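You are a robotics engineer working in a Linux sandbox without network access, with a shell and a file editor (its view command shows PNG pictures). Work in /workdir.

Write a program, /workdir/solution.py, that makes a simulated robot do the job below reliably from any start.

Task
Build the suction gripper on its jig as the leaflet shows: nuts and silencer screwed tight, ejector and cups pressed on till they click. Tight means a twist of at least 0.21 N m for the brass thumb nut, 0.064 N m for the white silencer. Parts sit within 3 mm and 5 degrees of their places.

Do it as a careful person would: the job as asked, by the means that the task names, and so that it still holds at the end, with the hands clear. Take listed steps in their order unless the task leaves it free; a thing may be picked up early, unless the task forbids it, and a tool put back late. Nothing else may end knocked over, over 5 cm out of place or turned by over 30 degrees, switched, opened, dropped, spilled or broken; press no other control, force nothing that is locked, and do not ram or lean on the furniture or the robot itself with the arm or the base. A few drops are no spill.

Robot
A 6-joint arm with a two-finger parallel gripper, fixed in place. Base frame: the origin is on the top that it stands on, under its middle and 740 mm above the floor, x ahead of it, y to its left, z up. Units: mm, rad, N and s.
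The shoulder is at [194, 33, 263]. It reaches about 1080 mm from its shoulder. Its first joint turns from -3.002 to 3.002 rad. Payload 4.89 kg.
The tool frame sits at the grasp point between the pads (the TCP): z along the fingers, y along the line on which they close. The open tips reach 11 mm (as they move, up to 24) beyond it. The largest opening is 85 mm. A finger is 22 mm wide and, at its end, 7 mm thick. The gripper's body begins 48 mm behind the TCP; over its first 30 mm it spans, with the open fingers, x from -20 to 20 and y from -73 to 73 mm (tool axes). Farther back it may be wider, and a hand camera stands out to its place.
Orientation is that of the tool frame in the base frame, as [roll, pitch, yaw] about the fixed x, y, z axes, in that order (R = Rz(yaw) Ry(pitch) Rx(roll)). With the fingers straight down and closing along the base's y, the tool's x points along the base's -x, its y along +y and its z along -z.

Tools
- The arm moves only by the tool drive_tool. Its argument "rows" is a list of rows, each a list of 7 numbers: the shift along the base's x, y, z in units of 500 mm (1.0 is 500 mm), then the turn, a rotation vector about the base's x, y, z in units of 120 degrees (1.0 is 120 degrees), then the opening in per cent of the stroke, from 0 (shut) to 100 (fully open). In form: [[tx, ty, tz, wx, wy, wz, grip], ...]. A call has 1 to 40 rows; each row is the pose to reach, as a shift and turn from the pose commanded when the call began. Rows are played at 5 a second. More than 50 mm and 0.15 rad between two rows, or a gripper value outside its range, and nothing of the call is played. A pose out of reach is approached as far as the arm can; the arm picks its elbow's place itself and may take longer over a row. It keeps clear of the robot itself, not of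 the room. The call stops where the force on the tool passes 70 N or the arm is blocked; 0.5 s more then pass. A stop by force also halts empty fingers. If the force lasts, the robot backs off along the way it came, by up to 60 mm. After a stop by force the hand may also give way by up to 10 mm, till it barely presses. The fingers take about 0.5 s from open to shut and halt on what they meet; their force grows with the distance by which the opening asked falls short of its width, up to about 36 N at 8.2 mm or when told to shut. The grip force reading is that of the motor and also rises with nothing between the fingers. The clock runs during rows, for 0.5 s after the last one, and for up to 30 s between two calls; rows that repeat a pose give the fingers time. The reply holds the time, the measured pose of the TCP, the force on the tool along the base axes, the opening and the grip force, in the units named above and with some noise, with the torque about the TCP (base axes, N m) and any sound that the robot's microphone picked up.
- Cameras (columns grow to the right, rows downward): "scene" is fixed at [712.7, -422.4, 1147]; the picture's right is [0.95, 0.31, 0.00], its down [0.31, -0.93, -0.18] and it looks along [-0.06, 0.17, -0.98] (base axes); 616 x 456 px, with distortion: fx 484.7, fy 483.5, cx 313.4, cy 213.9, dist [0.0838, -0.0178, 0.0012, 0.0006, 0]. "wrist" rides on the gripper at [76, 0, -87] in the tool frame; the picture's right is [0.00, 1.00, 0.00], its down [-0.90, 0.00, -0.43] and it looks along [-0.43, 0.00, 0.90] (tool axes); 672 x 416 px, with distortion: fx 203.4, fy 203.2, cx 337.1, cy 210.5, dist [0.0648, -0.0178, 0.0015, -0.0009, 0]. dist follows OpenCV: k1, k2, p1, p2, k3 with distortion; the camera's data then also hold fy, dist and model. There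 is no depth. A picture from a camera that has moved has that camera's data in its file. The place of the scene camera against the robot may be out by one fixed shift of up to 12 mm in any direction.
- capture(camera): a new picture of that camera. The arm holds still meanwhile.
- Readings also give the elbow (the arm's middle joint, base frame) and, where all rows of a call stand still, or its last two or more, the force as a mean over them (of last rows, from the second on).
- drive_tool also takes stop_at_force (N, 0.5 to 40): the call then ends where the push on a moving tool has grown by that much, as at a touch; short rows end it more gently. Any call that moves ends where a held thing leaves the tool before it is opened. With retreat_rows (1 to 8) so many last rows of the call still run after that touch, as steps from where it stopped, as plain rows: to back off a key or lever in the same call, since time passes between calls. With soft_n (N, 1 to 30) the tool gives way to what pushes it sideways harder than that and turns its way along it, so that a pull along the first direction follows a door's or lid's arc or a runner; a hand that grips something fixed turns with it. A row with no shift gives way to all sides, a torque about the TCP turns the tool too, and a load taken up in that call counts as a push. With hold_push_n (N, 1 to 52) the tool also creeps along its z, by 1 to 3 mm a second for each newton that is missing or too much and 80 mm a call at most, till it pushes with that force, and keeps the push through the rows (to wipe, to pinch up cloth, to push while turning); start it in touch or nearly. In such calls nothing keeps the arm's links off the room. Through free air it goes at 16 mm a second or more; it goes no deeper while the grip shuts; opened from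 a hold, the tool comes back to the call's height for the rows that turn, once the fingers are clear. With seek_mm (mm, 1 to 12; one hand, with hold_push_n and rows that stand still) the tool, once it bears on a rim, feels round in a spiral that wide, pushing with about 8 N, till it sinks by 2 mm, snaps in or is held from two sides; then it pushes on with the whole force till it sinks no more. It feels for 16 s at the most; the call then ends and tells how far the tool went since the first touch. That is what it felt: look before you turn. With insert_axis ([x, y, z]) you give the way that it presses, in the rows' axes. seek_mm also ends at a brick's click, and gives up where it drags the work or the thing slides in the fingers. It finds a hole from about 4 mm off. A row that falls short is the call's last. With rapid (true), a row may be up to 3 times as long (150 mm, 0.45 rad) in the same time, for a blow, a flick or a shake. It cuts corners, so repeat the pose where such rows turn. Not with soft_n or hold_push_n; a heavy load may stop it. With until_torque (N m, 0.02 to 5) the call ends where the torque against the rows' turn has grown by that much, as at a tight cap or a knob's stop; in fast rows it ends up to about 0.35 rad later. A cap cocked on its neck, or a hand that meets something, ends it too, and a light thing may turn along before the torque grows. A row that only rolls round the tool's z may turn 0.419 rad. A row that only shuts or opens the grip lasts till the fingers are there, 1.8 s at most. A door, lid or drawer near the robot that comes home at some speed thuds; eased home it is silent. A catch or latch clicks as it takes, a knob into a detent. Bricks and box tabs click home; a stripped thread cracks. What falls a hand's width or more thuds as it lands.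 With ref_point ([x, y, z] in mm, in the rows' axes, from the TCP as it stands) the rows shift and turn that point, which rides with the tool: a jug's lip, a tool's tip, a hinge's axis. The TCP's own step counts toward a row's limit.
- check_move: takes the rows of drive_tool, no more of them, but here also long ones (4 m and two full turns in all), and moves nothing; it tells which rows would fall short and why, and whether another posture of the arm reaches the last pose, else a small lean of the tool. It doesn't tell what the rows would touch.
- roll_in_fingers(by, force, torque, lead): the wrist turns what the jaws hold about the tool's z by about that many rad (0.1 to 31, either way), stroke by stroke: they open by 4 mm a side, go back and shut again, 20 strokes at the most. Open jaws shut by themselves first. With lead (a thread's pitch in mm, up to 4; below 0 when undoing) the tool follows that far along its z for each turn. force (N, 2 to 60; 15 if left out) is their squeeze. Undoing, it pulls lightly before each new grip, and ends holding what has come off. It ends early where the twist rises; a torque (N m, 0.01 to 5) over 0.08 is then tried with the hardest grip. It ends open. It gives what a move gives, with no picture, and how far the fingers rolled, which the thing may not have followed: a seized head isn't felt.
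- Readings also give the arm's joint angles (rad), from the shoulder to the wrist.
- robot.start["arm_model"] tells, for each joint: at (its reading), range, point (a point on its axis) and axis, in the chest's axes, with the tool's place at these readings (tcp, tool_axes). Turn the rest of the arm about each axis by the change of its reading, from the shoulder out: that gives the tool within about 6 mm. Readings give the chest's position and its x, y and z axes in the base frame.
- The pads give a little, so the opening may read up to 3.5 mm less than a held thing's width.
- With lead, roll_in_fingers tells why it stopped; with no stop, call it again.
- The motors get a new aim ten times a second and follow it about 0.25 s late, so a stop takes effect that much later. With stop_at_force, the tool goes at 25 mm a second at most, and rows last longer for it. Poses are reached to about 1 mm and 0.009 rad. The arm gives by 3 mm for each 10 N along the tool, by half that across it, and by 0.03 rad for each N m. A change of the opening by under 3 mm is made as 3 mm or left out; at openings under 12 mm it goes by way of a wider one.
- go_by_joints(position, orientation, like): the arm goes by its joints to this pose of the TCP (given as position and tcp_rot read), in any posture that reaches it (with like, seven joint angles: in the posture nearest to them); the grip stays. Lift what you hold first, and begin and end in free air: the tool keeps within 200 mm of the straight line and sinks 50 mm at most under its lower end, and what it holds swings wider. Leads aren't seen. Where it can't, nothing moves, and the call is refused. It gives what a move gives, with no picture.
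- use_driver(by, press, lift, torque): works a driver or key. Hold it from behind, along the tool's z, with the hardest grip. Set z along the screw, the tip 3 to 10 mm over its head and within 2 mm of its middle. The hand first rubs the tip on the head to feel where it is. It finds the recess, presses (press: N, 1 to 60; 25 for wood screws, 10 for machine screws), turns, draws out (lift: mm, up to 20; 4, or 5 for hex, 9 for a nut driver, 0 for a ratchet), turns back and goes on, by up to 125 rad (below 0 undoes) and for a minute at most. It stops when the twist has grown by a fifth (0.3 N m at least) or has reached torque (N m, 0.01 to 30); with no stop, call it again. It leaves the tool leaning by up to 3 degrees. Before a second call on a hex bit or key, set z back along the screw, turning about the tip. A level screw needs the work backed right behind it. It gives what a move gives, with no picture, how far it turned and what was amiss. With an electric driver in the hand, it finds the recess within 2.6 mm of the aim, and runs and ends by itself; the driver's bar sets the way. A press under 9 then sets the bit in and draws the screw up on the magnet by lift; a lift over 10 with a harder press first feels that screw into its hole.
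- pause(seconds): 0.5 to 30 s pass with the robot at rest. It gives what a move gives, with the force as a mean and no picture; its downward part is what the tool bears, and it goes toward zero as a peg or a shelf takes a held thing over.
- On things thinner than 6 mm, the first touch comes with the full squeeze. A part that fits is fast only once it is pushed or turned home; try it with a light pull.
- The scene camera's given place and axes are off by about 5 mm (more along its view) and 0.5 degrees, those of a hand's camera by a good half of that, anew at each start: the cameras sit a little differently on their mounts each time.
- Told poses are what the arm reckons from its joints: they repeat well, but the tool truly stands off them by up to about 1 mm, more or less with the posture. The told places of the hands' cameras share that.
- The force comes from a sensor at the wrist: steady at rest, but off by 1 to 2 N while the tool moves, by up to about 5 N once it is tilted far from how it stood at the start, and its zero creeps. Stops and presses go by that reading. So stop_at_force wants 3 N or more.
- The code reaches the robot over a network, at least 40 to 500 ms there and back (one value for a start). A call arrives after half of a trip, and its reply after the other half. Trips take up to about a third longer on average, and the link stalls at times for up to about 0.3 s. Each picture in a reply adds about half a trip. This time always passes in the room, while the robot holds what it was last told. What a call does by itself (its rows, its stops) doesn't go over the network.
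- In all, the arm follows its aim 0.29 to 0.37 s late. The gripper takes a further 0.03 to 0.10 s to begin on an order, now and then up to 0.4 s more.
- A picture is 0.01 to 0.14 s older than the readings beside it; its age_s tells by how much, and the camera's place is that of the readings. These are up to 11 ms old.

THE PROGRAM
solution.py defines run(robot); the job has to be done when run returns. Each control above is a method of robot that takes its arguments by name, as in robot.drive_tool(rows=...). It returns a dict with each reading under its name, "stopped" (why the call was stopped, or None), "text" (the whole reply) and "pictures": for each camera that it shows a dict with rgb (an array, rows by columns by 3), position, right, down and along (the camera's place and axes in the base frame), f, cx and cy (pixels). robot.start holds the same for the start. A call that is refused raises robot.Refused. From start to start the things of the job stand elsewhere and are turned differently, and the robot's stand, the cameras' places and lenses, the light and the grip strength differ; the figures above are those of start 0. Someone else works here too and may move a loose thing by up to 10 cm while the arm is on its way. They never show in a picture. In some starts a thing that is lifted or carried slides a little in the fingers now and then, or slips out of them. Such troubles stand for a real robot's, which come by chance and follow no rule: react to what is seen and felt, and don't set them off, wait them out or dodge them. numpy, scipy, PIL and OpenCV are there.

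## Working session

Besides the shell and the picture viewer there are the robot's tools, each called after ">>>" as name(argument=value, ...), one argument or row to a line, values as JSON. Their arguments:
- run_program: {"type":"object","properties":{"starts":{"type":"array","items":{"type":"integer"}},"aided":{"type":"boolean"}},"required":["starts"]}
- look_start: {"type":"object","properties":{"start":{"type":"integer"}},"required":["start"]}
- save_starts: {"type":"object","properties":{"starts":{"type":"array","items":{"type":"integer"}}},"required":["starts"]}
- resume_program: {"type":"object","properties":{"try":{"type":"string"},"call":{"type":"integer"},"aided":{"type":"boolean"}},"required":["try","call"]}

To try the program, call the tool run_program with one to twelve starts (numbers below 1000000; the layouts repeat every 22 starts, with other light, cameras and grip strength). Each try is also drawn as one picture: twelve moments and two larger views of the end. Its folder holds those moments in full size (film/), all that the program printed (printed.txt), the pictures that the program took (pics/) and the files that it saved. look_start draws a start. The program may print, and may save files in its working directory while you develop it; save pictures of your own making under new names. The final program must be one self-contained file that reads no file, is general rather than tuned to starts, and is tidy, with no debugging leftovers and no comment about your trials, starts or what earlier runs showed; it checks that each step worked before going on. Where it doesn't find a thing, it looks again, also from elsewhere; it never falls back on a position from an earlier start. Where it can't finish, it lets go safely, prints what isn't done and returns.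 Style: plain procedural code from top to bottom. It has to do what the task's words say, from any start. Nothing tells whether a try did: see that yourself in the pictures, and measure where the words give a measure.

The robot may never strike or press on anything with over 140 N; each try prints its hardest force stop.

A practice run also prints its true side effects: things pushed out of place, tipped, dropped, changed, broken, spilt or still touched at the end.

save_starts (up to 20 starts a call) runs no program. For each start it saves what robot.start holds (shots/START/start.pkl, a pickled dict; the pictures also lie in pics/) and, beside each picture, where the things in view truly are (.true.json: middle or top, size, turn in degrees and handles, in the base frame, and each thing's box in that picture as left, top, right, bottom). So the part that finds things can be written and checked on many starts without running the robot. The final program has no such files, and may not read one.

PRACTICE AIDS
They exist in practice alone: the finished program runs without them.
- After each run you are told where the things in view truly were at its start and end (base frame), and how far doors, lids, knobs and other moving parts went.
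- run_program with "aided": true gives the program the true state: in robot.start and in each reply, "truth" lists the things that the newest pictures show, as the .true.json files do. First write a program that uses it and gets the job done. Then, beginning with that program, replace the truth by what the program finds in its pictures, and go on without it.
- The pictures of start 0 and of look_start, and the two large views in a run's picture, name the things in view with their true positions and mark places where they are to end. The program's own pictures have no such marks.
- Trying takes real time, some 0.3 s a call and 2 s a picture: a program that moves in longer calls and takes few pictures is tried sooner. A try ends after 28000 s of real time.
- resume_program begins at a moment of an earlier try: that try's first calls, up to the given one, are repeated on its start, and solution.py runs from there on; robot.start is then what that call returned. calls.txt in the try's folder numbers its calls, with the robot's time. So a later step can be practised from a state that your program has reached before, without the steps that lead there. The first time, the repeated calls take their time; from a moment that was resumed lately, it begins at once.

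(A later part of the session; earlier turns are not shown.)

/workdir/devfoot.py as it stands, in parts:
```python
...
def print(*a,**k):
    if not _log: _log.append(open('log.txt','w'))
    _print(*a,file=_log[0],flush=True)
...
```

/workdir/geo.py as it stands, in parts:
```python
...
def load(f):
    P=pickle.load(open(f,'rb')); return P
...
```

```bash
cd /workdir; cat src/b_arm.py
```

```text
# ---------------------------------------------------------------- the arm

SHOULDER = np.array([60.0, 0.0, 263.0])  # where the first two axes cross
UPPER, FORE, SIDESTEP, WRIST, HAND = 425.0, 392.0, 134.0, 100.0, 242.0
JOINT_LOW = np.array([-2.9, -0.5, 0.07, -1.1, 0.35, -3.0])
JOINT_HIGH = np.array([2.9, 1.9, 2.78, 4.7, 2.8, 3.0])


class Trouble(Exception):
    """A step did not work out."""


def joints_for(pose):
    """The six joint angles for a pose of the tool, elbow up, or None where it is out of reach."""
    z = pose[:3, 2]
    wrist = pose[:3, 3] - HAND * z - SHOULDER
    out = np.hypot(wrist[0], wrist[1])
    if out < SIDESTEP + 5:
        return None
    base = np.arctan2(wrist[1], wrist[0]) - np.arcsin(SIDESTEP / out)
    ahead, left = heading(base), heading(base + np.pi / 2)
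    link = unit(np.cross(z, left))
    reach = wrist - WRIST * link - SIDESTEP * left
    bend = (reach @ reach - UPPER ** 2 - FORE ** 2) / (2 * UPPER * FORE)
    if abs(bend) > 1:
        return None
    elbow = np.arccos(bend)
    lift = np.arctan2(reach @ ahead, reach[2]) - np.arctan2(FORE * np.sin(elbow), UPPER + FORE * bend)
    return np.array([base, lift, elbow, lift + elbow - np.arctan2(-link[2], link @ ahead),
                     np.arccos(z @ left), np.arctan2(pose[:3, 1] @ link, -pose[:3, 0] @ link)])


def in_range(q):
    return q is not None and (q >= JOINT_LOW).all() and (q <= JOINT_HIGH).all()


def arm_at(q):
    """The tool's pose at these joint angles, and balls (centres, radii) that cover the arm."""
    ahead, left = heading(q[0]), heading(q[0] + np.pi / 2)
    elbow = SHOULDER + UPPER * (np.sin(q[1]) * ahead + np.cos(q[1]) * UP)
    wrist = elbow + FORE * (np.sin(q[1] + q[2]) * ahead + np.cos(q[1] + q[2]) * UP)
    dip = q[1] + q[2] - q[3]
    link = np.cos(dip) * ahead - np.sin(dip) * UP
    z = np.cos(q[4]) * left + np.sin(q[4]) * np.cross(left, link)
    x = -np.cos(q[5]) * link + np.sin(q[5]) * np.cross(link, z)
    neck = wrist + SIDESTEP * left + WRIST * link
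    rods = [(SHOULDER + 138 * left, elbow + 138 * left, 52, 16), (SHOULDER + 100 * left, SHOULDER + 158 * left, 62, 3),
            (elbow + 7 * left, elbow + 150 * left, 60, 5), (elbow + 7 * left, wrist + 7 * left, 42, 14),
            (wrist - 15 * left, wrist + 134 * left, 45, 6), (neck - 115 * link, neck, 43, 5), (neck - 20 * z, neck + 60 * z, 42, 3)]
    centres = np.concatenate([np.linspace(a, b, count) for a, b, _, count in rods])
    radii = np.concatenate([np.full(count, r) for _, _, r, count in rods])
    return frame(neck + HAND * z, np.stack([x, np.cross(z, x), z], 1)), centres, radii


def fixtures():
    return [(form, W[name]) for name, form in (('jig', JIG), ('board', BOARD)) if name in W]


def scenery(but=None):
    """The jig, the board and the parts on the bench, as (shape, pose) pairs."""
    return fixtures() + [(SHAPES[t['kind']], t['pose']) for t in W['things'] if t is not but and t is not W['held']]


def room(but=None):
    leaflet = [(LEAFLET_ROOM, W['leaflet'] @ LEAFLET_LEAN)] if 'leaflet' in W else []
    return scenery(but) + leaflet + [(STAND, np.eye(4))]


def gap(points, others, radii=0.0, enough=25.0):
    """The least distance, up to enough, of balls at these points from the (shape, pose) pairs."""
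    radii, best = np.broadcast_to(radii, len(points)), enough
    for form, pose in others:
        local = (points - pose[:3, 3]) @ pose[:3, :3]
        near = (np.abs(local - form['middle']) - form['half']).max(1) - radii < best
        if near.any():
            best = min(best, (distance(form, local[near]) - radii[near]).min())
    return best


def arm_gap(pose, others):
    """The room that the arm's links have at this pose of the tool; very little where it is out of reach."""
    q = joints_for(pose)
    if not in_range(q):
        return -1000.0
    _, centres, radii = arm_at(q)
    return min(gap(centres[19:], others, radii[19:], 40.0), (centres[:, 2] - radii).min(),
               gap(centres[:19], [o for o in others if o[0] is not STAND], radii[:19], 40.0))


def hand_points(opening):
    """Points on the hand and on what it holds, in the tool's frame."""
    points = hand_shape(opening)['points']
    if W['held'] is not None:
        points = np.concatenate([points, apply(W['in_hand'], SHAPES[W['held']['kind']]['points'][::4])])
    return points


def note_reply(reply):
    W['reply'] = reply
    W['tool'] = frame(reply['position'], Rotation.from_euler('xyz', reply['tcp_rot']).as_matrix())
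    W['opening'] = float(np.clip(reply['grip_width'], 0, 85))
    return reply


def drive(poses, **options):
    """Plays the poses as rows. W['aim'] follows the pose that the robot has been told."""
    for first in range(0, len(poses), 40):
        aim, part = W['aim'], poses[first:first + 40]
        rows = [np.r_[(p[:3, 3] - aim[:3, 3]) / 500, turn_of(p[:3, :3] @ aim[:3, :3].T) / np.radians(120),
                      np.clip(W['grip'] / 0.85, 0, 100)].tolist() for p in part]
        reply = note_reply(W['robot'].drive_tool(rows=rows, **options))
        off = inverse(part[-1]) @ W['tool']
        astray = np.abs(off[:3, 3]).max() > 1.2 or np.abs(turn_of(off[:3, :3])).max() > 0.011
        W['aim'] = W['tool'] if reply['stopped'] or astray else part[-1]
        if reply['stopped']:
            break
    return reply


def straight(start, end, step=45.0):
    shift, spin = end[:3, 3] - start[:3, 3], turn_of(end[:3, :3] @ start[:3, :3].T)
    count = int(np.ceil(max(np.linalg.norm(shift) / step, np.linalg.norm(spin) / 0.13, 1)))
    return [frame(start[:3, 3] + shift * k / count, turn(spin * k / count) @ start[:3, :3]) for k in range(1, count + 1)]


def move(goal, step=45.0, **options):
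    return drive(straight(W['aim'], goal, step), **options)


def set_grip(opening):
    W['grip'] = opening
    return drive([W['aim']] * 3)


def settle(goal):
    """Goes to a pose nearby and trims off what the motors' coarse steps leave."""
    move(goal)
    for _ in range(3):
        off, spin = goal[:3, 3] - W['tool'][:3, 3], turn_of(goal[:3, :3] @ W['tool'][:3, :3].T)
        if np.linalg.norm(off[:2]) < 0.55 and abs(off[2]) < 1 and np.abs(spin).max() < 0.0065:
            break
        move(shifted(turned(W['aim'], 0.7 * spin, W['aim'][:3, 3]), 0.7 * off))


def swept(start, end):
    """Rows from one pose to another with all joints turning evenly."""
    a, b = joints_for(start), joints_for(end)
    fine = [arm_at(q)[0] for q in np.linspace(a, b, 3 + int(np.abs(b - a).max() / 0.015))]
    rows = [start]
    for last, pose in zip(fine, fine[1:]):
        step = inverse(rows[-1]) @ pose
        if np.linalg.norm(step[:3, 3]) > 47 or np.trace(step[:3, :3]) < 1 + 2 * np.cos(0.14):
            rows.append(last)
    return rows[1:] + [end]


def raised(pose, height):
    """The pose lifted to that height, drawn in or pushed out as far as reaching it takes."""
    high = shifted(pose, max(0, height - pose[2, 3]) * UP)
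    outward = unit((pose[:3, 3] - SHOULDER) * (1, 1, 0))
    for by in (0, -15, 15, -30, 30, -60, 60, -100, 100, -150):
        if in_range(joints_for(shifted(high, by * outward))):
            return shifted(high, by * outward)
    return pose


def route(start, goal, opening):
    """Rows that lead clear of everything known: up, across and down, as low as that can be done."""
    points, others, best = hand_points(opening), room(), (-np.inf, None)
    low = max(start[2, 3], goal[2, 3]) if W['held'] is None else 0
    if joints_for(start) is None or joints_for(goal) is None:
        return None
    for height in [0] + [h for h in (70, 100, 130, 160, 200, 260, 330, 400) if h > low]:
        a, b = raised(start, height), raised(goal, height)
        across = swept(a, b)
        least = 12.0
        for pose in [a] + [p for one, two in zip([a] + across, across) for p in straight(one, two, 25.0)]:
            hand = apply(pose, points)
            reach = arm_gap(pose, others)
            least = min(least, gap(hand, others, enough=12.0), hand[:, 2].min(), 12.0 if reach == -1000 else reach + 4)
            if least < best[0]:
                break
        if least > best[0] + 1:
            best = least, [p for p in straight(start, a) if a[2, 3] > start[2, 3]] + across + straight(b, goal)
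        if least >= 11:
            break
    return best[1] if best[0] > 2 else None


def travel(goal, opening=None):
    """Takes the tool to a pose in free air; empty fingers go to the given opening on the way."""
    rows = route(W['aim'], goal, max(W['opening'], opening or 0))
    if rows is None:
        raise Trouble('there is no clear way for the arm')
    if opening is not None and W['held'] is None:
        if opening > W['opening'] + 1 and len(rows) > 3:
            drive(rows[:2])
            rows = rows[2:]
        W['grip'] = opening
    stopped = drive(rows)['stopped']
    if stopped:
        raise Trouble('the arm was stopped on its way: ' + stopped)
    if W['aim'] is not rows[-1]:
        move(goal)


def look():
    """A picture from the hand camera, once the arm is at rest."""
    drive([W['aim']])
    return make_view(W['robot'].capture(camera='wrist')['pictures']['wrist'], W['tool'], W['opening'])
```

```bash
cd /workdir; cat src/c_fit.py src/e_grip.py
```

```text
# ---------------------------------------------------------------- pictures and edge fitting

def make_view(picture, tool=None, opening=85.0):
    """A picture with its camera; with the tool's pose given, it is one of the hand camera."""
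    axes = np.stack([picture['right'], picture['down'], picture['along']], 1)
    rgb = np.asarray(picture['rgb'], np.float32)
    return {'image': cv2.GaussianBlur(rgb, (0, 0), 0.7), 'told': frame(picture['position'], turn(turn_of(axes))),
            'focal': np.array([picture['f'], picture.get('fy', picture['f'])]),
            'centre': np.array([picture['cx'], picture['cy']]), 'dist': np.array(picture.get('dist', np.zeros(5)), float),
            'tool': tool, 'hand': None if tool is None else hand_shape(opening)}


def camera(view):
    return view['told'] if view['tool'] is None else view['told'] @ W['eye']


def project(view, points):
    c = apply(inverse(camera(view)), points)
    xy = np.clip(c[..., :2] / np.maximum(c[..., 2:], 1e-3), -2.0, 2.0)
    x, y = xy[..., 0], xy[..., 1]
    k1, k2, p1, p2, k3 = view['dist']
    r = np.minimum(x * x + y * y, 3.6)
    gain = 1 + r * (k1 + r * (k2 + r * k3))
    pixels = np.stack([x * gain + 2 * p1 * x * y + p2 * (r + 2 * x * x), y * gain + p1 * (r + 2 * y * y) + 2 * p2 * x * y], -1)
    return np.where((c[..., 2:] > 20) & (r[..., None] < 3.6), pixels * view['focal'] + view['centre'], -99.0)


def rays(view, pixels):
    bent = (np.asarray(pixels, float) - view['centre']) / view['focal']
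    k1, k2, p1, p2, k3 = view['dist']
    x, y = bent[..., 0], bent[..., 1]
    for _ in range(8):
        r = np.minimum(x * x + y * y, 3.6)
        gain = 1 + r * (k1 + r * (k2 + r * k3))
        x, y = ((bent[..., 0] - 2 * p1 * x * y - p2 * (r + 2 * x * x)) / gain,
                (bent[..., 1] - p1 * (r + 2 * y * y) - 2 * p2 * x * y) / gain)
    return unit(np.stack([x, y, np.ones_like(x)], -1) @ camera(view)[:3, :3].T)


def at_height(view, pixels, z):
    eye, d = camera(view)[:3, 3], rays(view, pixels)
    return eye + d * ((z - eye[2]) / np.minimum(d[..., 2:], -1e-3))


def in_picture(view, pixels, margin=3):
    rows, columns = view['image'].shape[:2]
    return (pixels >= margin).all(-1) & (pixels < (columns - 1 - margin, rows - 1 - margin)).all(-1)


def covered(view, points, others=()):
    """Whether the hand or one of the other (shape, pose) pairs hides each point."""
    eye = camera(view)[:3, 3]
    out = np.zeros(len(points), bool)
    for form, pose in list(others) + ([] if view['tool'] is None else [(view['hand'], view['tool'])]):
        back = inverse(pose)
        out |= hidden(form, apply(back, points), apply(back, eye), 0.8 if form is view['hand'] else -0.5)
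    return out


def seen_edges(form, pose, view, others=(), pixels_apart=2.0):
    """The shape's visible edge points: in the base frame, in the picture, and their normals there."""
    eye = apply(inverse(pose), camera(view)[:3, 3])
    spacing = pixels_apart * np.linalg.norm(eye - form['middle']) / view['focal'][0]
    points, tangents = outline(form, eye, spacing)
    ahead, points = apply(pose, points + 0.2 * tangents), apply(pose, points)
    pixels = project(view, points)
    along = unit(project(view, ahead) - pixels)
    keep = in_picture(view, pixels) & ~covered(view, points, others)
    return points[keep], pixels[keep], np.stack([-along[keep, 1], along[keep, 0]], 1)


def sample(image, pixels):
    maps = np.ascontiguousarray(pixels, np.float32)
    return cv2.remap(image, maps, None, cv2.INTER_LINEAR, borderMode=cv2.BORDER_REPLICATE)


def find_edges(view, pixels, normals, spread):
    """For each point the offset along its normal to the likeliest edge, and that edge's strength from 0 to 1."""
    offsets = np.arange(-np.ceil(2 * spread) - 1.5, np.ceil(2 * spread) + 1.6, 0.5)
    line = pixels[:, None] + offsets[:, None] * normals[:, None]
    aside = np.stack([-normals[:, 1], normals[:, 0]], 1)[:, None]
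    colour = sum(sample(view['image'], line + k * aside) for k in (-1, 0, 1)) / 3
    slope = np.linalg.norm(colour[:, 2:] - colour[:, :-2], axis=2)
    left, mid, right = slope[:, :-2], slope[:, 1:-1], slope[:, 2:]
    strength = np.where((mid >= left) & (mid > right), mid ** 2 / (mid ** 2 + 6.0 ** 2), 0)
    best = np.argmax(strength * (1 + 0.1 * np.log1p(mid)) * np.exp(-0.5 * (offsets[2:-2] / (spread + 0.5)) ** 2), 1)
    pick = np.arange(len(pixels)), best
    fine = 0.25 * (left[pick] - right[pick]) / np.minimum(left[pick] - 2 * mid[pick] + right[pick], -1e-6)
    return offsets[2:-2][best] + np.clip(fine, -0.3, 0.3), strength[pick]


def edge_terms(form, pose, view, others, spread):
    """Edge points, their pixel offsets, weights, and how many pixels each moves for a mm along each base axis."""
    points, pixels, normals = seen_edges(form, pose, view, others)
    if not len(points):
        return points, np.zeros(0), np.zeros(0), points
    offset, strength = find_edges(view, pixels, normals, spread)
    rate = np.stack([((project(view, points + 0.1 * e) - pixels) * normals).sum(1) / 0.1 for e in np.eye(3)], 1)
    return points, offset, strength / (1 + (offset / spread) ** 2) ** 2, np.clip(rate, -10, 10)


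LYING = (50, 50, 0.3, 0.002, 0.002, 1)  # how freely a fit may shift and turn a thing: along, then about x, y, z
STANDING = (50, 50, 0.3, 0.002, 0.002, 0.002)
LOOSE = (30, 30, 30, 0.6, 0.6, 0.6)
COARSE, FINE = (4, 4, 3, 2, 2, 1.3, 1, 0.8, 0.8), (2, 1.5, 1, 0.8, 0.8)


def fit(form, pose, views, freedom, others=(), spreads=COARSE, axes=np.eye(3)):
    """Draws the shape's edges onto those of the pictures. Gives the pose and the share of edges that match."""
    total, share = np.zeros(6), 0.0
    for spread in spreads:
        pivot = apply(pose, form['middle'])
        points, offset, weight, rate = map(np.concatenate, zip(*[edge_terms(form, pose, v, others, spread) for v in views]))
        if len(points) < 10:
            return pose, 0.0
        share = float(weight.mean())
        rows = np.c_[rate @ axes, np.cross(points - pivot, rate) @ axes]
        weight = weight / max(spread, 1.0) ** 2
        stiff = 1 / np.square(freedom)
        step = np.linalg.solve(rows.T @ (rows * weight[:, None]) + np.diag(stiff), rows.T @ (weight * offset) - stiff * total)
        total += step
        pose = shifted(turned(pose, axes @ step[3:], pivot), axes @ step[:3])
    return pose, share


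def calibrate(jig, views):
    """Finds the jig's pose and, with it, how the hand camera truly sits on its mount."""
    total = np.zeros(12)
    stiff = 1 / np.square([50, 50, 0.5, 0.001, 0.001, 1, 3, 3, 3, 0.01, 0.01, 0.01])
    for spread in (6, 6, 4, 4, 3, 2, 2, 1.3, 1, 0.8, 0.8):
        normal, right, shares = np.diag(stiff), -stiff * total, []
        for view in views:
            points, offset, weight, rate = edge_terms(JIG, jig, view, (), spread)
            eye = camera(view)
            rows = np.c_[rate, np.cross(points - jig[:3, 3], rate),
                         -rate @ eye[:3, :3], -np.cross(points - eye[:3, 3], rate) @ eye[:3, :3]]
            shares.append(weight.mean() if len(weight) else 0.0)
            weight = 0.2 * weight / max(spread, 1.0) ** 2
            normal, right = normal + rows.T @ (rows * weight[:, None]), right + rows.T @ (weight * offset)
        step = np.linalg.solve(normal, right)
        total += step
        jig = shifted(turned(jig, step[3:6], jig[:3, 3]), step[:3])
        W['eye'] = W['eye'] @ frame(step[6:9], turn(step[9:]))
    return jig, min(shares)


# ---------------------------------------------------------------- gripping

GRIPS = {  # width between the pads, height of the gripped point on the part's axis, its depth behind the finger tips
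    'spine': (44, 10, 6.5), 'rail': (30, 10, 3.5), 'ejector': (30, 15, 8), 'nut': (29.5, 10.5, 6),
    'silencer': (22, 21, 8), 'sleeve': (21, 11, 6), 'cup': (40, 24, 10)}
ROUND = ('nut', 'silencer', 'sleeve', 'cup')
HOVER = 50.0


def tilt_of(pose):
    return angle_between(pose[:3, 2], UP)


def lowest(kind, pose):
    return apply(pose, SHAPES[kind]['points'])[:, 2].min()


def grip_pose(kind, pose, axes):
    """The tool's pose for a grip with these axes, no deeper than keeps the pads off what the part rests on."""
    width, height, depth = GRIPS[kind]
    point = apply(pose, (0, 0, height))
    depth = min(depth, (point[2] - lowest(kind, pose) - 2.0 - 11 * abs(axes[2, 0])) / -axes[2, 2])
    return frame(point - axes[:, 2] * (tip_reach(width) - depth), axes)


def hand_gap(tool, openings, others):
    """The room that the hand has at this pose, and on its way straight down to it."""
    points = apply(tool, np.concatenate([hand_shape(opening)['points'] for opening in openings]))
    return min(gap(points + rise * UP, others, enough=8.0) for rise in (0, 20)), points[:, 2].min()


def reachable(tool, others):
    return min(arm_gap(tool, others), arm_gap(shifted(tool, HOVER * UP), others)) > 4


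def wrist_cost(tool):
    """Small for poses that are near the present one and well inside the wrist's range."""
    q = joints_for(tool)
    return 0.1 * abs(q[5] - joints_for(W['aim'])[5]) + max(0, abs(q[5]) - 2.2)


def best_grip(thing, yaws, leans):
    """The grip with the most room among these yaws and leans, the first leans preferred; None if none is clear."""
    kind, others, best = thing['kind'], room(thing), (-np.inf, None)
    width = GRIPS[kind][0]
    for lean in leans:
        for yaw in yaws:
            tool = grip_pose(kind, thing['pose'], tool_axes(yaw, lean))
            if reachable(tool, others):
                space, height = hand_gap(tool, (width, width + 12), others)
                score = min(space, 6) - wrist_cost(tool) - 5 * abs(lean - leans[0])
                if min(space, height) > 0.5 and score > best[0]:
                    best = score, tool
        if best[0] > 4 - 5 * abs(lean - leans[0]):
            break
    return best[1]
```

```bash
cd /workdir; cat devfoot.py x1.py mk.sh dv.py tab.py; cat kin.py | head -60
```

```text
# ================= dev harness
import pickle, time, traceback, os
np.set_printoptions(suppress=True, precision=2, linewidth=200)
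def pp(T): return f"{T[:3,3].round(2)} yaw {np.degrees(yaw_of(T)):.2f} ax {T[:3,2].round(3)}"
_print=print; _log=[]
def print(*a,**k):
    if not _log: _log.append(open('log.txt','w'))
    _print(*a,file=_log[0],flush=True)
KIND={'spine':'spine','rail':'rail','ejector':'ejector','nut':'nut','silencer':'silencer','sleeve':'sleeve','cup':'cup'}
class Spy:
    def __init__(s, robot, n=0): s.r=robot; s.n=n; s.start=robot.start; s.Refused=robot.Refused; s.truth=robot.start.get('truth'); s.verbose=False
    def __getattr__(s, name):
        def call(**kw):
            r=getattr(s.r,name)(**kw); s.n+=1
            if name=='capture':
                s.truth=r.get('truth')
                P=dict(r['pictures'][kw['camera']]); P['tcp']=W['tool'][:3,3]; P['R']=W['tool'][:3,:3]; P['w']=W['opening']; P['truth']=s.truth; P['camera']=kw['camera']
                P['state']={k:v for k,v in W.items() if k in('jig','board','leaflet','eye','things','held','in_hand')}
                pickle.dump(P,open(f'v{s.n:03d}.pkl','wb'))
                print(f'   #{s.n} capture',kw['camera'])
            elif 'position' in r and s.verbose is not None and (s.verbose or len(kw)>1 or name!='drive_tool' or r['stopped'] or 'heard' in r['text'] or 'out of reach' in r['text']):
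                o={k:v for k,v in kw.items() if k!='rows'}
                t=r['text']; extra=[l.replace('the force on the tool changed by as much as was asked','FORCE').split('; the commanded pose')[0][:400] for l in t.split('\n') if l.split(':')[0] not in('clock','position','tcp_rot','force','torque','grip_width','finger_force','joint angles','elbow','chest position','chest axes','truth','mean force',"joints allow a turn about the tool's z of")]
                print(f"   #{s.n} {name[:5]} {len(kw.get('rows',[]))} {o or ''} t{r['clock']} p{r['position']} F{r['force']} T{r['torque']} w{r['grip_width']}/{r['finger_force']}",*extra,{k:r[k] for k in r if not k.startswith(('stopped','out of','fingers','strokes','heard','the tool went')) and k not in('stopped','text','clock','position','tcp_rot','force','torque','grip_width','finger_force','joint angles','elbow','chest position','chest axes','truth','pictures','mean force',"joints allow a turn about the tool's z of")} or '')
            return r
        return call
def checkpoint(name):
    S={k:v for k,v in W.items() if k!='robot'}; S['_n']=W['robot'].n
    pickle.dump(S,open(f'ck_{name}.pkl','wb')); print('== checkpoint',name,'call',W['robot'].n)
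def restore(robot,path):
    S=pickle.load(open(path,'rb')); W.update(S); W['robot']=Spy(robot,S['_n']); note_reply(robot.start)
def begin(robot):
    W.update(robot=Spy(robot),eye=np.eye(4),held=None,things=[],grip=85.0); note_reply(robot.start); W['aim']=W['tool']
def truths(kind=None):
    return [t for t in W['robot'].truth or [] if kind is None or t['name'].endswith(kind)]
def tell(kind,near=None):
    for t in truths(kind):
        if near is None or np.linalg.norm(np.array(t['centre'][:2])-near[:2])<60: print('      truth',kind,t['centre'],t['yaw'],t['tilt'],t['foot_top_z'])
def seed(truth):
    for t in truth:
        k=t['name'].split()[-1]; c=np.array(t['centre'],float); yaw=np.radians(t['yaw'])
        if k=='leaflet': W['leaflet']=flat(c[0],c[1],0,yaw)@flat(0,-96); continue
        if k not in SHAPES or any(x['kind']==k and np.linalg.norm(apply(x['pose'],SHAPES[k]['middle'])-c)<8 for x in W['things']): continue
        if t['tilt']<5: pose=flat(c[0],c[1],t['foot_top_z'][0],yaw+(np.pi/2 if k=='rail' else 0))
        else: pose=frame(c,turn(swing(UP,heading(yaw-np.pi/2))*t['tilt']/90))@frame(-SHAPES[k]['middle'])
        W['things'].append({'kind':k,'pose':pose})
def thing(kind,near=None):
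    c=[t for t in W['things'] if t['kind']==kind and not t.get('placed')]
    return min(c,key=lambda t:np.linalg.norm(t['pose'][:2,3]-(near if near is not None else W['jig'][:2,3])))
def xpick(t,yaws=None,leans=(0,)):
    k=t['kind']; w=GRIPS[k][0]
    if yaws is None: yaws=np.arange(72)*np.pi/36 if k in ROUND else yaw_of(t['pose'])+np.array([0,np.pi])
    g=best_grip(t,yaws,leans); print('PICK',k,pp(t['pose']),'grip',pp(g))
    travel(shifted(g,HOVER*UP),w+12); v=look()
    p,s=fit(SHAPES[k],t['pose'],[v],LYING,scenery(t)); print('  fit',pp(p),s); tell(k,p[:3,3])
    g=(shifted(g,apply(p,(0,0,GRIPS[k][1]))-apply(t['pose'],(0,0,GRIPS[k][1]))) if k in ROUND and tilt_of(p)<.1 else p@inverse(t['pose'])@g); t['pose']=p
    settle(shifted(g,20*UP)); move(shifted(W['aim'],-20*UP),step=8,stop_at_force=6); print('  at',pp(W['tool']),'want',pp(g))
    set_grip(0); W['held']=t; W['in_hand']=inverse(W['tool'])@p
    move(shifted(W['aim'],HOVER*UP),step=20); xhand()
def xhand(v=None):
    v=v or look(); t=W['held']; k=t['kind']
    p,s=fit(SHAPES[k],W['tool']@W['in_hand'],[v],(3,3,3,.03,.05,.03),axes=W['tool'][:3,:3]); print('  inhand was',pp(W['in_hand']),'fit',pp(inverse(W['tool'])@p),s,'world',pp(p)); tell(k,p[:3,3])
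    W['in_hand'][1,3]=0 if k in ROUND and False else W['in_hand'][1,3]
    return v
def xgoal(goal,yaws):
    k=W['held']['kind']; w=GRIPS[k][0]; best=(-99,None)
    ih=W['in_hand']
    for y in yaws:
        part=goal@flat(0,0,0,y); tool=part@inverse(ih)
        if reachable(tool,room()):
            sp,h=hand_gap(tool,(w,w+10),room()); sc=min(sp,6)-wrist_cost(tool)
            if sc>best[0]: best=sc,part
    print('  goal score',best[0]); return best[1]
def xput(goal,yaws,entry,base=None):
    t=W['held']; k=t['kind']
    part=xgoal(goal,yaws); print('PUT',k,pp(part))
    travel(shifted(part@inverse(W['in_hand']),(entry+30)*UP)); v=xhand()
    if base is not None:
        form,pose=base
        p,s=fit(form,pose,[v],LYING,[o for o in scenery() if o[1] is not pose]+[(SHAPES[k],W['tool']@W['in_hand'])],FINE); print('  base',pp(pose),'->',pp(p),s)
        part=p@inverse(pose)@part
    tool=part@inverse(W['in_hand'])
    settle(shifted(tool,(entry+4)*UP)); print('  off',pp(inverse(part)@W['tool']@W['in_hand']))
    move(shifted(W['aim'],-(entry+6)*UP),step=4,stop_at_force=5); print('  end',pp(inverse(part)@W['tool']@W['in_hand']))
    return part
def xseek(part,force=10,mm=4):
    drive([W['aim']]*3,hold_push_n=force,seek_mm=mm); print('  seek end',pp(inverse(part)@W['tool']@W['in_hand']))
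def xrelease():
    t=W['held']; k=t['kind']; t['pose']=W['tool']@W['in_hand']
    set_grip(GRIPS[k][0]+10); W['held']=None
    move(shifted(W['aim'],HOVER*UP),step=20); v=look()
    p,s=fit(SHAPES[k],t['pose'],[v],(5,5,2,.02,.02,.1),scenery(t)); print('  released',pp(t['pose']),'fit',pp(p),s); tell(k,p[:3,3]); t['pose']=p
ALL=np.arange(24)*np.pi/12; TWO=(0,np.pi)
def xstage(t,spot):
    k=t['kind']; part=xgoal(flat(*spot),ALL); tool=part@inverse(W['in_hand'])
    travel(shifted(tool,15*UP)); move(shifted(tool,-2*UP),step=4,stop_at_force=4); xrelease()
def depth(part): return (inverse(part)@W['tool']@W['in_hand'])[2,3]
def roll(**kw):
    r=note_reply(W['robot'].roll_in_fingers(**kw)); W['aim']=W['tool']; W['grip']=W['opening']; look(); return r
def unhand(t,pose):
    t['pose']=pose; t['placed']=True; W['held']=None; move(shifted(W['aim'],HOVER*UP),step=20)
def rows_of(poses):
    aim=W['aim']
    return [np.r_[(p[:3, 3] - aim[:3, 3]) / 500, turn_of(p[:3, :3] @ aim[:3, :3].T) / np.radians(120),50].tolist() for p in poses]
def chk(poses):
    r=W['robot'].check_move(rows=rows_of(poses)); return r['text'].split('truth')[0][:600]
def unload(zero=0):
    for i in range(5):
        f=W['reply']['force'][2]-zero
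        if f<2.5: break
        move(shifted(W['aim'],0.28*f*UP))
    W['aim']=W['tool']
def taps(part,entry,offsets,force=3):
    tool=part@inverse(W['in_hand']); W['robot'].verbose=None
    for o in offsets:
        move(shifted(tool,np.r_[o,entry+3])); 
        r=move(shifted(W['aim'],-9*UP),step=1.5,stop_at_force=force); e=inverse(part)@W['tool']@W['in_hand']
        print('tap',o,(part[:3,:3]@e[:3,3]).round(1),r['force'],bool(r['stopped']),r.get('heard',''))
        move(shifted(W['aim'],(entry+3-e[2,3])*UP),step=4)
#!/bin/bash
# dev build: src + dev harness + experiment
cd /workdir; (for f in src/[a-z]_*.py; do cat $f; echo; echo; done; cat devfoot.py; cat "$@") > solution.py
import pickle, json, glob, sys, time
from mont import mont
for _f in sorted(glob.glob('/workdir/src/[a-y]_*.py')): exec(compile(open(_f).read(),_f,'exec'),globals())
W['eye']=np.eye(4)
np.set_printoptions(suppress=True,precision=2,linewidth=170)
def pk(f):
    P=pickle.load(open(f,'rb')); return make_view(P,frame(P['tcp'],P['R']),P['w'])
def overlay(view,items,others=(),zoom=3,box=None,pad=15):
    E=[seen_edges(f,p,view,others)[1] for f,p in items]; A=np.concatenate(E+[np.zeros((0,2))])
    if box is None:
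        if len(A)==0: return np.zeros((50,50,3),np.uint8)
        box=np.r_[np.maximum(A.min(0)-pad,0),A.max(0)+pad].astype(int)
    im=view['image'][box[1]:box[3],box[0]:box[2],::-1].clip(0,255).astype(np.uint8)
    if zoom>20: zoom=zoom/max(im.shape[:2])
    im=cv2.resize(im,None,fx=zoom,fy=zoom,interpolation=cv2.INTER_CUBIC)
    for k,e in enumerate(E):
      for u in e: cv2.circle(im,tuple(np.round(((u-box[:2]+.5)*zoom-.5)*8).astype(int)),6,[(0,255,0),(255,0,255),(0,255,255)][k%3],-1,cv2.LINE_AA,3)
    return im
def pp(T): return f"{T[:3,3].round(2)} yaw {np.degrees(yaw_of(T)):.2f} ax {T[:3,2].round(3)}"
def pks(f):
    P=pickle.load(open(f,'rb')); W.update(P['state']); v=make_view(P,frame(P['tcp'],P['R']),P['w']) if P['camera']=='wrist' else make_view(P); v['truth']=P['truth']; v['raw']=np.asarray(P['rgb']); return v
def crop(v,point,half=45,zoom=4):
    u=np.round(project(v,np.array(point,float))).astype(int); im=cv2.copyMakeBorder(v['raw'][...,::-1].copy(),200,200,200,200,0)
    return cv2.resize(im[u[1]+200-half:u[1]+200+half,u[0]+200-half:u[0]+200+half],None,fx=zoom,fy=zoom,interpolation=cv2.INTER_CUBIC)
import json,pickle,numpy as np
for s in range(22):
    T={}
    for ss in (s,s+22):
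        for c in ('scene','wrist'):
            try: d=json.load(open(f'shots/{ss}/pics/000_{c}.true.json'))
            except: continue
            if ss==s:
              for t in d['things']: T[(t['name'],tuple(t['centre']))]=t
    st=pickle.load(open(f'shots/{s}/start.pkl','rb'))
    print('==',s,len(T),st['position'],st['tcp_rot'],st['arm_model']['point'][0], st['arm_model']['point'][1], st['chest position'])
    line=[]
    for k in sorted(T):
        t=T[k]
        nm=t['name'].split()[-1]
        line.append(f"{nm}({t['centre'][0]:.0f},{t['centre'][1]:.0f},{t['centre'][2]:.0f}"+(f" y{t['yaw']:.0f}" if nm in('spine','rail','ejector','silencer') else '')+(f" T{t['tilt']}" if t['tilt'] else '')+')')
    print(' '.join(line))
import numpy as np, json
from scipy.spatial.transform import Rotation as Rot
UP=np.array([0,0,1.]); BASE=np.array([60,0,263.])
def ik(p,R):
    z=R[:,2]; W=p-242*z-BASE; r=np.hypot(*W[:2])
    if r<140: return None
    q1=np.arctan2(W[1],W[0])-np.arcsin(134/r)
    f=np.array([np.cos(q1),np.sin(q1),0]); l=np.array([-f[1],f[0],0])
    u=np.cross(z,l); u/=np.linalg.norm(u)
    V=W-100*u-134*l; d=np.linalg.norm(V)
    if d>816.8 or d<120: return None
    q4=np.arccos((d*d-425**2-392**2)/(2*425*392))
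    q2=np.arctan2(V@f,V[2])-np.arctan2(392*np.sin(q4),425+392*np.cos(q4))
    phi=np.arctan2(-u[2],u@f); q5=q2+q4-phi
    q6=np.arccos(z@l)
    q7=np.arctan2(R[:,1]@u,-R[:,0]@u)
    a=np.sin(q2)*f+np.cos(q2)*UP; E=BASE+425*a
    caps=[(BASE+138*l,BASE+138*l+400*a,50),(BASE+38*l,BASE+158*l,60),(E+27*l,E+147*l,55),(E+7*l,BASE+V+7*l,38),(BASE+V-13*l,BASE+V+127*l,40),
      (BASE+V+134*l-10*u,BASE+V+134*l+110*u,40),(BASE+W-20*z,p-60*z,42)]
    return np.array([q1,q2,0,q4,q5,q6,q7]),caps
def leafdist(caps,c,yaw):
    R=Rot.from_euler('z',yaw,degrees=True).as_matrix(); a=np.radians(28)
    A=R@np.array([[1,0,0],[0,np.sin(a),np.cos(a)],[0,-np.cos(a),np.sin(a)]]).T
    o=np.array([c[0],c[1],0])+R@[0,-94,2]+A[:,1]*149
    out=[]
    for a,b,r in caps:
        P=(np.linspace(a,b,30)-o)@A
        out.append(np.linalg.norm(np.maximum(np.abs(P)-[210,149,2],0),axis=1).min()-r)
    return np.array(out)
def tool(az,tilt):
    h=np.array([np.cos(az),np.sin(az),0]); z=np.sin(tilt)*h-np.cos(tilt)*UP; x=np.cos(tilt)*h+np.sin(tilt)*UP
    return np.stack([x,np.cross(z,x),z],1)
def truth(s):
    T={}
    for ss in (s,s+22):
        for c in ('scene','wrist'):
            try: d=json.load(open(f'shots/{ss}/pics/000_{c}.true.json'))
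            except: continue
            for t in d['things']:
                if ss==s or t['name']=='leaflet': T[(t['name'],tuple(t['centre']))]=t
    return list(T.values())
if __name__=='__main__':
    for p,e in (([287.6, -361.1, 270.4],[-3.14, 0.001, -3.14]),([599.6, -100.3, 380.1],[3.138, 0.002, 3.14])):
        print(ik(np.array(p),Rot.from_euler('xyz',e).as_matrix())[0].round(3))
    for p,e in (([823.4,-371.7,66.9],[-3.127, 0.557, -1.565]),([824.3, -375.5, 73.0],[-3.119, 0.56, -1.56]),([820.0, -347.9, 55.3],[-3.135, 0.0, -1.573]),([732.3, -347.9, 59.3],[3.138, 0.009, -1.274]),([852.6, -140.1, 65.7],[3.138, 0.794, -1.573]),([851.8, -111.7, 58.9],[-3.14, 0.009, -1.571])):
        q,c=ik(np.array(p),Rot.from_euler('xyz',e).as_matrix()); print(q.round(2),leafdist(c,[458,5],7).round(),leafdist(c,[493,-27],14).round())
    for s in range(22):
        T=truth(s); Lf=[t for t in T if t['name']=='leaflet']
        print('==',s,[(l['centre'][:2],l['yaw']) for l in Lf])
        for t in T:
            if t['name']=='leaflet': continue
            c=np.array(t['centre']); az0=np.arctan2(c[1],c[0]-60); best=[]
            for tl in range(0,60,5):
                b=(-999,0)
                for da in range(-90,91,10):
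                    R=tool(az0+np.radians(da),np.radians(tl)); k=ik(c+[0,0,3]-12*R[:,2],R)
                    if k is None: continue
                    low=min(min(a[2],b_[2])-r for a,b_,r in k[1])
                    d=min(leafdist(k[1],Lf[0]['centre'],Lf[0]['yaw']).min() if Lf else 99, low+5)
                    b=max(b,(round(d),da))
```

```bash
cd /workdir; python3 tab.py | cut -c1-900; cat mont.py; ls shots shots/0 shots/0/pics; python3 -c "
import json;print(json.dumps(json.load(open('shots/3/pics/000_scene.true.json')))[:1500])"
```

```text
== 0 15 [287.6, -361.1, 270.4] [-3.14, 0.001, -3.14] [60.0, 0.0, 0.0] [193.9, 33.2, 0.0] [0.1, 0.0, 262.9]
rail(311,-90,23 y4) rail(411,-86,23 y155) cup(528,35,17) cup(688,-287,17) cup(830,-143,25) cup(934,45,17) nut(706,6,10 T16) nut(814,26,8) spine(269,-267,20 y6) ejector(197,-116,13 y25) silencer(857,-7,11 y122 T90) sleeve(789,-69,19) sleeve(874,-284,11) sleeve(903,-221,19) sleeve(1065,-18,11)
== 1 16 [621.4, 136.7, 352.9] [3.141, 0.002, -3.141] [60.0, 0.0, 0.0] [59.4, 138.0, 0.0] [-0.0, 0.0, 262.9]
rail(198,-290,23 y-5) rail(339,-270,23 y-43) cup(678,-299,25) cup(780,-385,25) cup(849,-225,17) cup(989,-287,17) nut(419,-401,18) nut(784,-554,8) spine(258,-500,20 y-179) leaflet(472,-41,133) ejector(479,-561,13 y3) silencer(768,-253,11 y-29 T90) sleeve(451,-203,11) sleeve(483,-402,21) sleeve(685,-234,11) sleeve(993,-466,11)
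== 2 16 [485.0, 29.1, 297.0] [3.14, 0.0, -3.14] [60.0, 0.0, 0.0] [94.5, 133.6, 0.0] [-0.2, -0.2, 262.9]
rail(319,70,23 y-3) rail(463,-5,23 y7) cup(690,-195,17) cup(799,-141,17) cup(937,109,17) cup(1086,-194,17) nut(919,-167,12 T47) nut(977,-200,8) spine(493,-191,20 y-163) leaflet(639,298,133) ejector(376,-30,13 y96) silencer(708,-76,21 y96 T90) sleeve(684,123,11) sleeve(821,-201,11) sleeve(883,-4,19) sleeve(1017,-71,19)
== 3 15 [416.5, -400.8, 290.1] [-3.142, 0.0, -3.14] [60.0, 0.0, 0.0] [182.8, 63.0, 0.0] [-0.0, 0.0, 263.0]
rail(246,-212,23 y2) rail(304,-247,23 y-3) cup(768,-161,17) cup(791,-274,25) cup(820,-469,17) cup(1019,-287,17) nut(653,-453,8) nut(680,-135,8) spine(236,-405,20 y8) ejector(171,-258,13 y100) silencer(937,-110,11 y-71 T90) sleeve(504,-219,21) sleeve(546,-296,21) sleeve(819,-404,19) sleeve(892,-468,11)
== 4 16 [608.5, 18.7, 355.4] [-3.141, 0.0, 3.14] [60.0, 0.0, 0.0] [89.1, 134.9, 0.0] [0.1, -0.1, 263.0]
rail(275,-295,23 y0) rail(364,-248,23 y154) cup(603,-386,27) cup(852,-160,17) cup(941,-139,17) cup(953,-320,25) nut(525,-366,18) nut(820,-397,16) spine(278,-471,20 y7) leaflet(458,5,133) ejector(210,-330,13 y120) silencer(747,-394,19 y17 T90) sleeve(517,-221,21) sleeve(674,-273,21) sleeve(800,-450,19) sleeve(884,-527,11)
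== 5 15 [419.3, -408.7, 275.1] [-3.141, 0.0, -3.14] [60.0, 0.0, 0.0] [182.9, 62.7, 0.0] [-0.1, -0.1, 262.9]
rail(273,-26,23 y1) rail(355,-18,23 y16) cup(725,-269,17) cup(727,90,17) cup(832,130,17) cup(1045,-79,17) nut(498,-223,8) nut(757,-200,16) spine(232,-224,20 y-16) ejector(173,-51,13 y-97) silencer(851,-249,11 y109 T90) sleeve(562,-228,11) sleeve(639,-202,11) sleeve(664,79,11) sleeve(688,33,11)
== 6 15 [511.0, -122.8, 263.8] [3.142, 0.0, 3.141] [60.0, 0.0, 0.0] [132.9, 117.2, 0.0] [0.1, -0.0, 263.0]
rail(239,-61,23 y-163) rail(328,0,23 y38) cup(648,201,17) cup(704,44,17) cup(790,197,25) cup(825,282,25) nut(566,181,18) nut(752,332,16) spine(440,-247,20 y48) ejector(439,-111,13 y-17) silencer(908,166,11 y-125 T90) sleeve(596,457,11) sleeve(744,436,11) sleeve(896,441,11) sleeve(934,270,19)
== 7 15 [480.4, -229.3, 357.9] [-3.14, 0.0, 3.141] [60.0, 0.0, 0.0] [157.2, 97.9, 0.0] [0.1, 0.1, 262.9]
rail(308,-128,23 y8) rail(406,-109,23 y-161) cup(654,-116,27) cup(764,-207,24 T152) cup(823,-19,17) cup(1008,-255,25) nut(626,-311,8) nut(886,-155,16) spine(366,-319,20 y-7) ejector(204,-85,13 y25) silencer(1079,4,11 y58 T90) sleeve(680,-354,11) sleeve(752,-254,10 T90) sleeve(814,-347,11) sleeve(878,-367,11)
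== 8 16 [408.1, -254.3, 309.0] [-3.141, 0.0, 3.14] [60.0, 0.0, 0.0] [172.0, 80.6, 0.0] [-0.1, -0.1, 262.9]
rail(265,-179,23 y-25) rail(481,-424,23 y-112) cup(627,-132,17) cup(740,-138,17) cup(850,-126,17) cup(926,-360,25) nut(760,-297,16) nut(940,-178,8) spine(221,-404,20 y2) leaflet(487,58,133) ejector(221,-334,13 y160) silencer(1007,-224,11 y62 T90) sleeve(678,-440,19) sleeve(805,-442,19) sleeve(822,-314,19) sleeve(873,-339,19)
== 9 15 [173.5, -584.0, 285.7] [3.142, -0.001, 3.14] [60.0, 0.0, 0.0] [197.9, -4.9, 0.0] [0.1, 0.2, 263.1]
rail(208,-323,23 y-2) rail(314,-293,23 y-19) cup(639,-464,17) cup(651,-552,17) cup(758,-226,17) cup(920,-400,25) nut(646,-279,8) nut(832,-347,16) spine(179,-518,20 y-6) ejector(127,-446,13 y14) silencer(532,-405,21 y126 T90) sleeve(564,-508,11) sleeve(580,-410,21) sleeve(899,-549,11) sleeve(1039,-354,11)
== 10 16 [462.2, -15.3, 323.6] [-3.14, 0.002, -3.141] [60.0, 0.0, 0.0] [110.9, 128.3, 0.0] [0.0, -0.0, 263.3]
rail(338,-5,23 y5) rail(425,31,23 y-14) cup(806,-250,17) cup(913,-245,17) cup(956,114,17) cup(978,-91,25) nut(629,-209,8) nut(743,84,8) spine(351,-221,20 y4) leaflet(604,268,133) ejector(235,-69,13 y-26) silencer(690,-98,21 y-150 T90) sleeve(444,-163,10 T90) sleeve(726,-243,11) sleeve(948,-4,19) sleeve(1085,-124,10 T90)
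== 11 16 [343.1, -371.8, 309.4] [-3.14, 0.0, -3.14] [60.0, 0.0, 0.0] [189.1, 48.7, 0.0] [-0.1, -0.1, 263.0]
rail(200,-324,23 y-2) rail(299,-235,23 y-168) cup(680,-237,17) cup(700,-413,25) cup(787,-531,17) cup(894,-157,17) nut(431,-303,18) nut(440,-405,18) spine(395,-554,20 y169) leaflet(621,-93,133) ejector(92,-354,13 y-4) silencer(582,-415,21 y-144 T90) sleeve(569,-509,11) sleeve(780,-303,19) sleeve(834,-437,19) sleeve(882,-475,19)
== 12 16 [501.1, 64.8, 350.8] [3.142, 0.0, 3.142] [60.0, 0.0, 0.0] [81.9, 136.2, 0.0] [-0.0, 0.0, 263.1]
rail(201,-241,23 y0) rail(271,-317,23 y0) cup(581,-453,17) cup(644,-407,25) cup(649,-210,17) cup(858,-415,25) nut(390,-465,8) nut(404,-251,18) spine(208,-485,20 y-10) leaflet(463,-44,133) ejector(38,-238,13 y-38) silencer(501,-518,11 y-32 T90) sleeve(493,-459,11) sleeve(639,-515,11) sleeve(843,-173,11) sleeve(877,-344,19)
== 13 16 [429.2, 108.7, 274.1] [-3.141, 0.0, -3.142] [60.0, 0.0, 0.0] [69.6, 137.7, 0.0] [0.0, -0.2, 263.0]
rail(366,-70,23 y171) rail(456,-51,23 y-2) cup(703,-295,17) cup(818,39,17) cup(826,-105,25) cup(934,-4,17) nut(869,-306,8) nut(1077,-216,16) spine(381,-267,20 y-17) leaflet(666,221,133) ejector(277,-115,13 y-14) silencer(1101,-132,12 y80 T94) sleeve(614,-319,11) sleeve(723,-154,21) sleeve(723,-70,21) sleeve(928,-304,11)
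== 14 15 [146.0, -512.5, 357.1] [3.141, 0.0, 3.141] [60.0, 0.0, 0.0] [197.4, -13.1, 0.0] [0.1, -0.1, 263.0]
rail(207,-347,23 y-2) rail(306,-295,23 y-15) cup(484,-311,27) cup(555,-543,17) cup(637,-422,17) cup(852,-484,25) nut(743,-518,12 T46) nut(828,-555,8) spine(238,-536,20 y1) ejector(134,-299,13 y-13) silencer(859,-272,11 y-54 T90) sleeve(649,-344,10 T90) sleeve(754,-211,11) sleeve(805,-355,19) sleeve(892,-405,19)
== 15 16 [386.3, 446.6, 287.7] [-3.141, -0.002, -3.141] [60.0, 0.0, 0.0] [-28.4, 106.0, 0.0] [-0.1, 0.2, 262.9]
rail(125,241,23 y42) rail(139,339,23 y49) cup(330,603,17) cup(404,518,27) cup(750,544,17) cup(834,632,17) nut(453,689,8) nut(530,587,16) spine(334,150,20 y34) leaflet(185,714,133) ejector(40,177,13 y41) silencer(598,592,19 y35 T90) sleeve(311,425,21) sleeve(547,638,19) sleeve(552,775,11) sleeve(679,473,11)
== 16 16 [621.5, 138.2, 353.4] [-3.141, 0.002, -3.14] [60.0, 0.0, 0.0] [59.0, 138.0, 0.0] [0.0, 0.0, 263.1]
rail(179,-237,23 y5) rail(253,-301,23 y-175) cup(452,-179,17) cup(454,-386,27) cup(618,-172,17) cup(1002,-377,17) nut(701,-174,8) nut(773,-331,16) spine(204,-496,20 y5) leaflet(456,-21,133) ejector(96,-280,13 y4) silencer(772,-255,19 y-133 T90) sleeve(306,-342,10 T90) sleeve(480,-273,21) sleeve(568,-487,11) sleeve(944,-266,11)
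== 17 16 [454.6, 211.2, 341.2] [3.141, 0.002, 3.142] [60.0, 0.0, 0.0] [34.3, 135.6, 0.0] [-0.1, 0.0, 262.9]
rail(276,-138,23 y-2) rail(361,-100,23 y6) cup(480,-311,17) cup(648,-279,17) cup(764,-40,17) cup(833,-60,17) nut(857,-180,16) nut(1023,-124,8) spine(305,-301,20 y-8) leaflet(656,136,133) ejector(181,-65,13 y6) silencer(653,-349,11 y92 T90) sleeve(725,-99,19) sleeve(741,-359,11) sleeve(867,-245,19) sleeve(875,-357,11)
== 18 16 [513.3, -106.7, 319.6] [-3.141, 0.0, -3.142] [60.0, 0.0, 0.0] [128.9, 119.6, 0.0] [-0.0, 0.1, 263.0]
rail(375,-53,23 y-6) rail(579,-237,23 y92) cup(695,-153,17 T54) cup(749,82,17) cup(858,-275,17 T180) cup(900,-108,25) nut(720,-269,8) nut(812,107,8) spine(253,-233,20 y9) leaflet(478,194,133) ejector(307,-116,13 y-91) silencer(979,-190,19 y-15 T90) sleeve(688,-7,11) sleeve(772,-265,11) sleeve(899,-272,11) sleeve(961,-268,11)
== 19 15 [428.8, -200.7, 264.0] [-3.141, 0.0, 3.141] [60.0, 0.0, 0.0] [161.2, 93.8, 0.0] [0.0, -0.1, 263.0]
rail(417,6,23 y57) rail(432,97,23 y-135) cup(566,194,27) cup(915,219,17) cup(938,358,25) cup(969,540,17) nut(688,187,18) nut(760,552,8) spine(502,-158,20 y59) ejector(324,-104,13 y52) silencer(762,44,11 y-101 T90) sleeve(669,51,10 T90) sleeve(764,187,21) sleeve(794,126,11) sleeve(856,139,11)
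== 20 16 [602.4, 172.9, 296.7] [-3.142, 0.0, 3.14] [60.0, 0.0, 0.0] [50.2, 137.7, 0.0] [0.1, 0.1, 263.2]
rail(291,-152,23 y24) rail(368,-44,23 y-133) cup(529,96,27) cup(616,-53,17) cup(711,216,25) cup(782,1,17) nut(577,-146,8) nut(899,130,8) spine(412,-296,20 y51) leaflet(352,299,133) ejector(490,-310,13 y47) silencer(848,32,11 y-80 T90) sleeve(641,369,11) sleeve(756,133,19) sleeve(791,319,19) sleeve(985,336,11)
== 21 16 [512.3, 40.9, 259.4] [3.141, 0.0, 3.141] [60.0, 0.0, 0.0] [88.6, 135.0, 0.0] [-0.1, 0.0, 263.1]
rail(319,185,23 y-22) rail(418,117,23 y-9) cup(538,-1,27) cup(615,86,27) cup(951,18,25) cup(1014,-106,25) nut(718,-158,8) nut(820,159,8) spine(396,-129,20 y161) leaflet(692,315,133) ejector(186,106,13 y29) silencer(760,-30,11 y-170 T90) sleeve(614,-134,11) sleeve(786,-154,11) sleeve(838,-14,19) sleeve(1076,147,11)
import cv2, numpy as np, sys
def mont(files, cols, out, scale=1.0, labels=None):
    ims=[cv2.imread(f) if isinstance(f,str) else f for f in files]
    h=max(i.shape[0] for i in ims); w=max(i.shape[1] for i in ims)
    rows=(len(ims)+cols-1)//cols
    M=np.zeros((rows*h,cols*w,3),np.uint8)
    for k,i in enumerate(ims):
        i=i.copy()
        if labels: cv2.putText(i,str(labels[k]),(5,20),0,0.6,(0,255,255),2)
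        M[k//cols*h:k//cols*h+i.shape[0],k%cols*w:k%cols*w+i.shape[1]]=i
    if scale!=1: M=cv2.resize(M,None,fx=scale,fy=scale,interpolation=cv2.INTER_CUBIC if scale>1 else cv2.INTER_AREA)
    cv2.imwrite(out,M)
shots:
0
1
10
11
12
13
14
15
16
17
18
19
2
20
21
22
23
24
25
26
27
28
29
3
30
31
32
33
34
35
36
37
38
39
4
5
6
7
8
9

shots/0:
pics
start.pkl

shots/0/pics:
000_scene.json
000_scene.png
000_scene.true.json
000_wrist.json
000_wrist.png
000_wrist.true.json
{"time_s": 0.0, "things": [{"name": "gripper spine", "centre": [236.0, -405.0, 20.0], "size": [240.0, 44.0, 39.0], "yaw": 8.0, "tilt": 0, "foot_top_z": [0.0, 39.0], "box": [112, 195, 219, 220]}, {"name": "black cup rail", "centre": [304.0, -247.0, 23.0], "size": [30.0, 200.0, 46.0], "yaw": -3.0, "tilt": 0, "foot_top_z": [0.0, 46.0], "box": [189, 158, 206, 187]}, {"name": "yellow buffer sleeve", "centre": [892.0, -468.0, 11.0], "size": [21.0, 21.0, 22.0], "yaw": 45.0, "tilt": 0, "foot_top_z": [0.0, 22.0], "box": [445, 254, 457, 264]}, {"name": "yellow buffer sleeve", "centre": [504.0, -219.0, 21.0], "size": [21.0, 21.0, 22.0], "yaw": 125.0, "tilt": 0, "foot_top_z": [10.0, 32.0], "box": [285, 134, 295, 143]}, {"name": "black cup rail", "centre": [246.0, -212.0, 23.0], "size": [30.0, 200.0, 46.0], "yaw": 2.0, "tilt": 0, "foot_top_z": [0.0, 46.0], "box": [171, 119, 188, 171]}, {"name": "yellow buffer sleeve", "centre": [546.0, -296.0, 21.0], "size": [21.0, 21.0, 22.0], "yaw": -116.0, "tilt": 0, "foot_top_z": [10.0, 32.0], "box": [300, 167, 309, 178]}, {"name": "yellow buffer sleeve", "centre": [819.0, -404.0, 19.0], "size": [21.0, 21.0, 22.0], "yaw": -20.0, "tilt": 0, "foot_top_z": [8.0, 30.0], "box": [414, 222, 425, 234]}, {"name": "brass thumb nut", "centre": [680.0, -135.0, 8.0], "size": [30.0, 30.0, 16.0], "yaw":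 175.0, "tilt": 0, "foot_top_z": [0.0, 16.0], "box": [360, 108, 373, 121]}, {"name": "blue suction cup", "centre": [791.0, -274.0, 25.0], "size": [40.0, 40.0, 34.0], 
```

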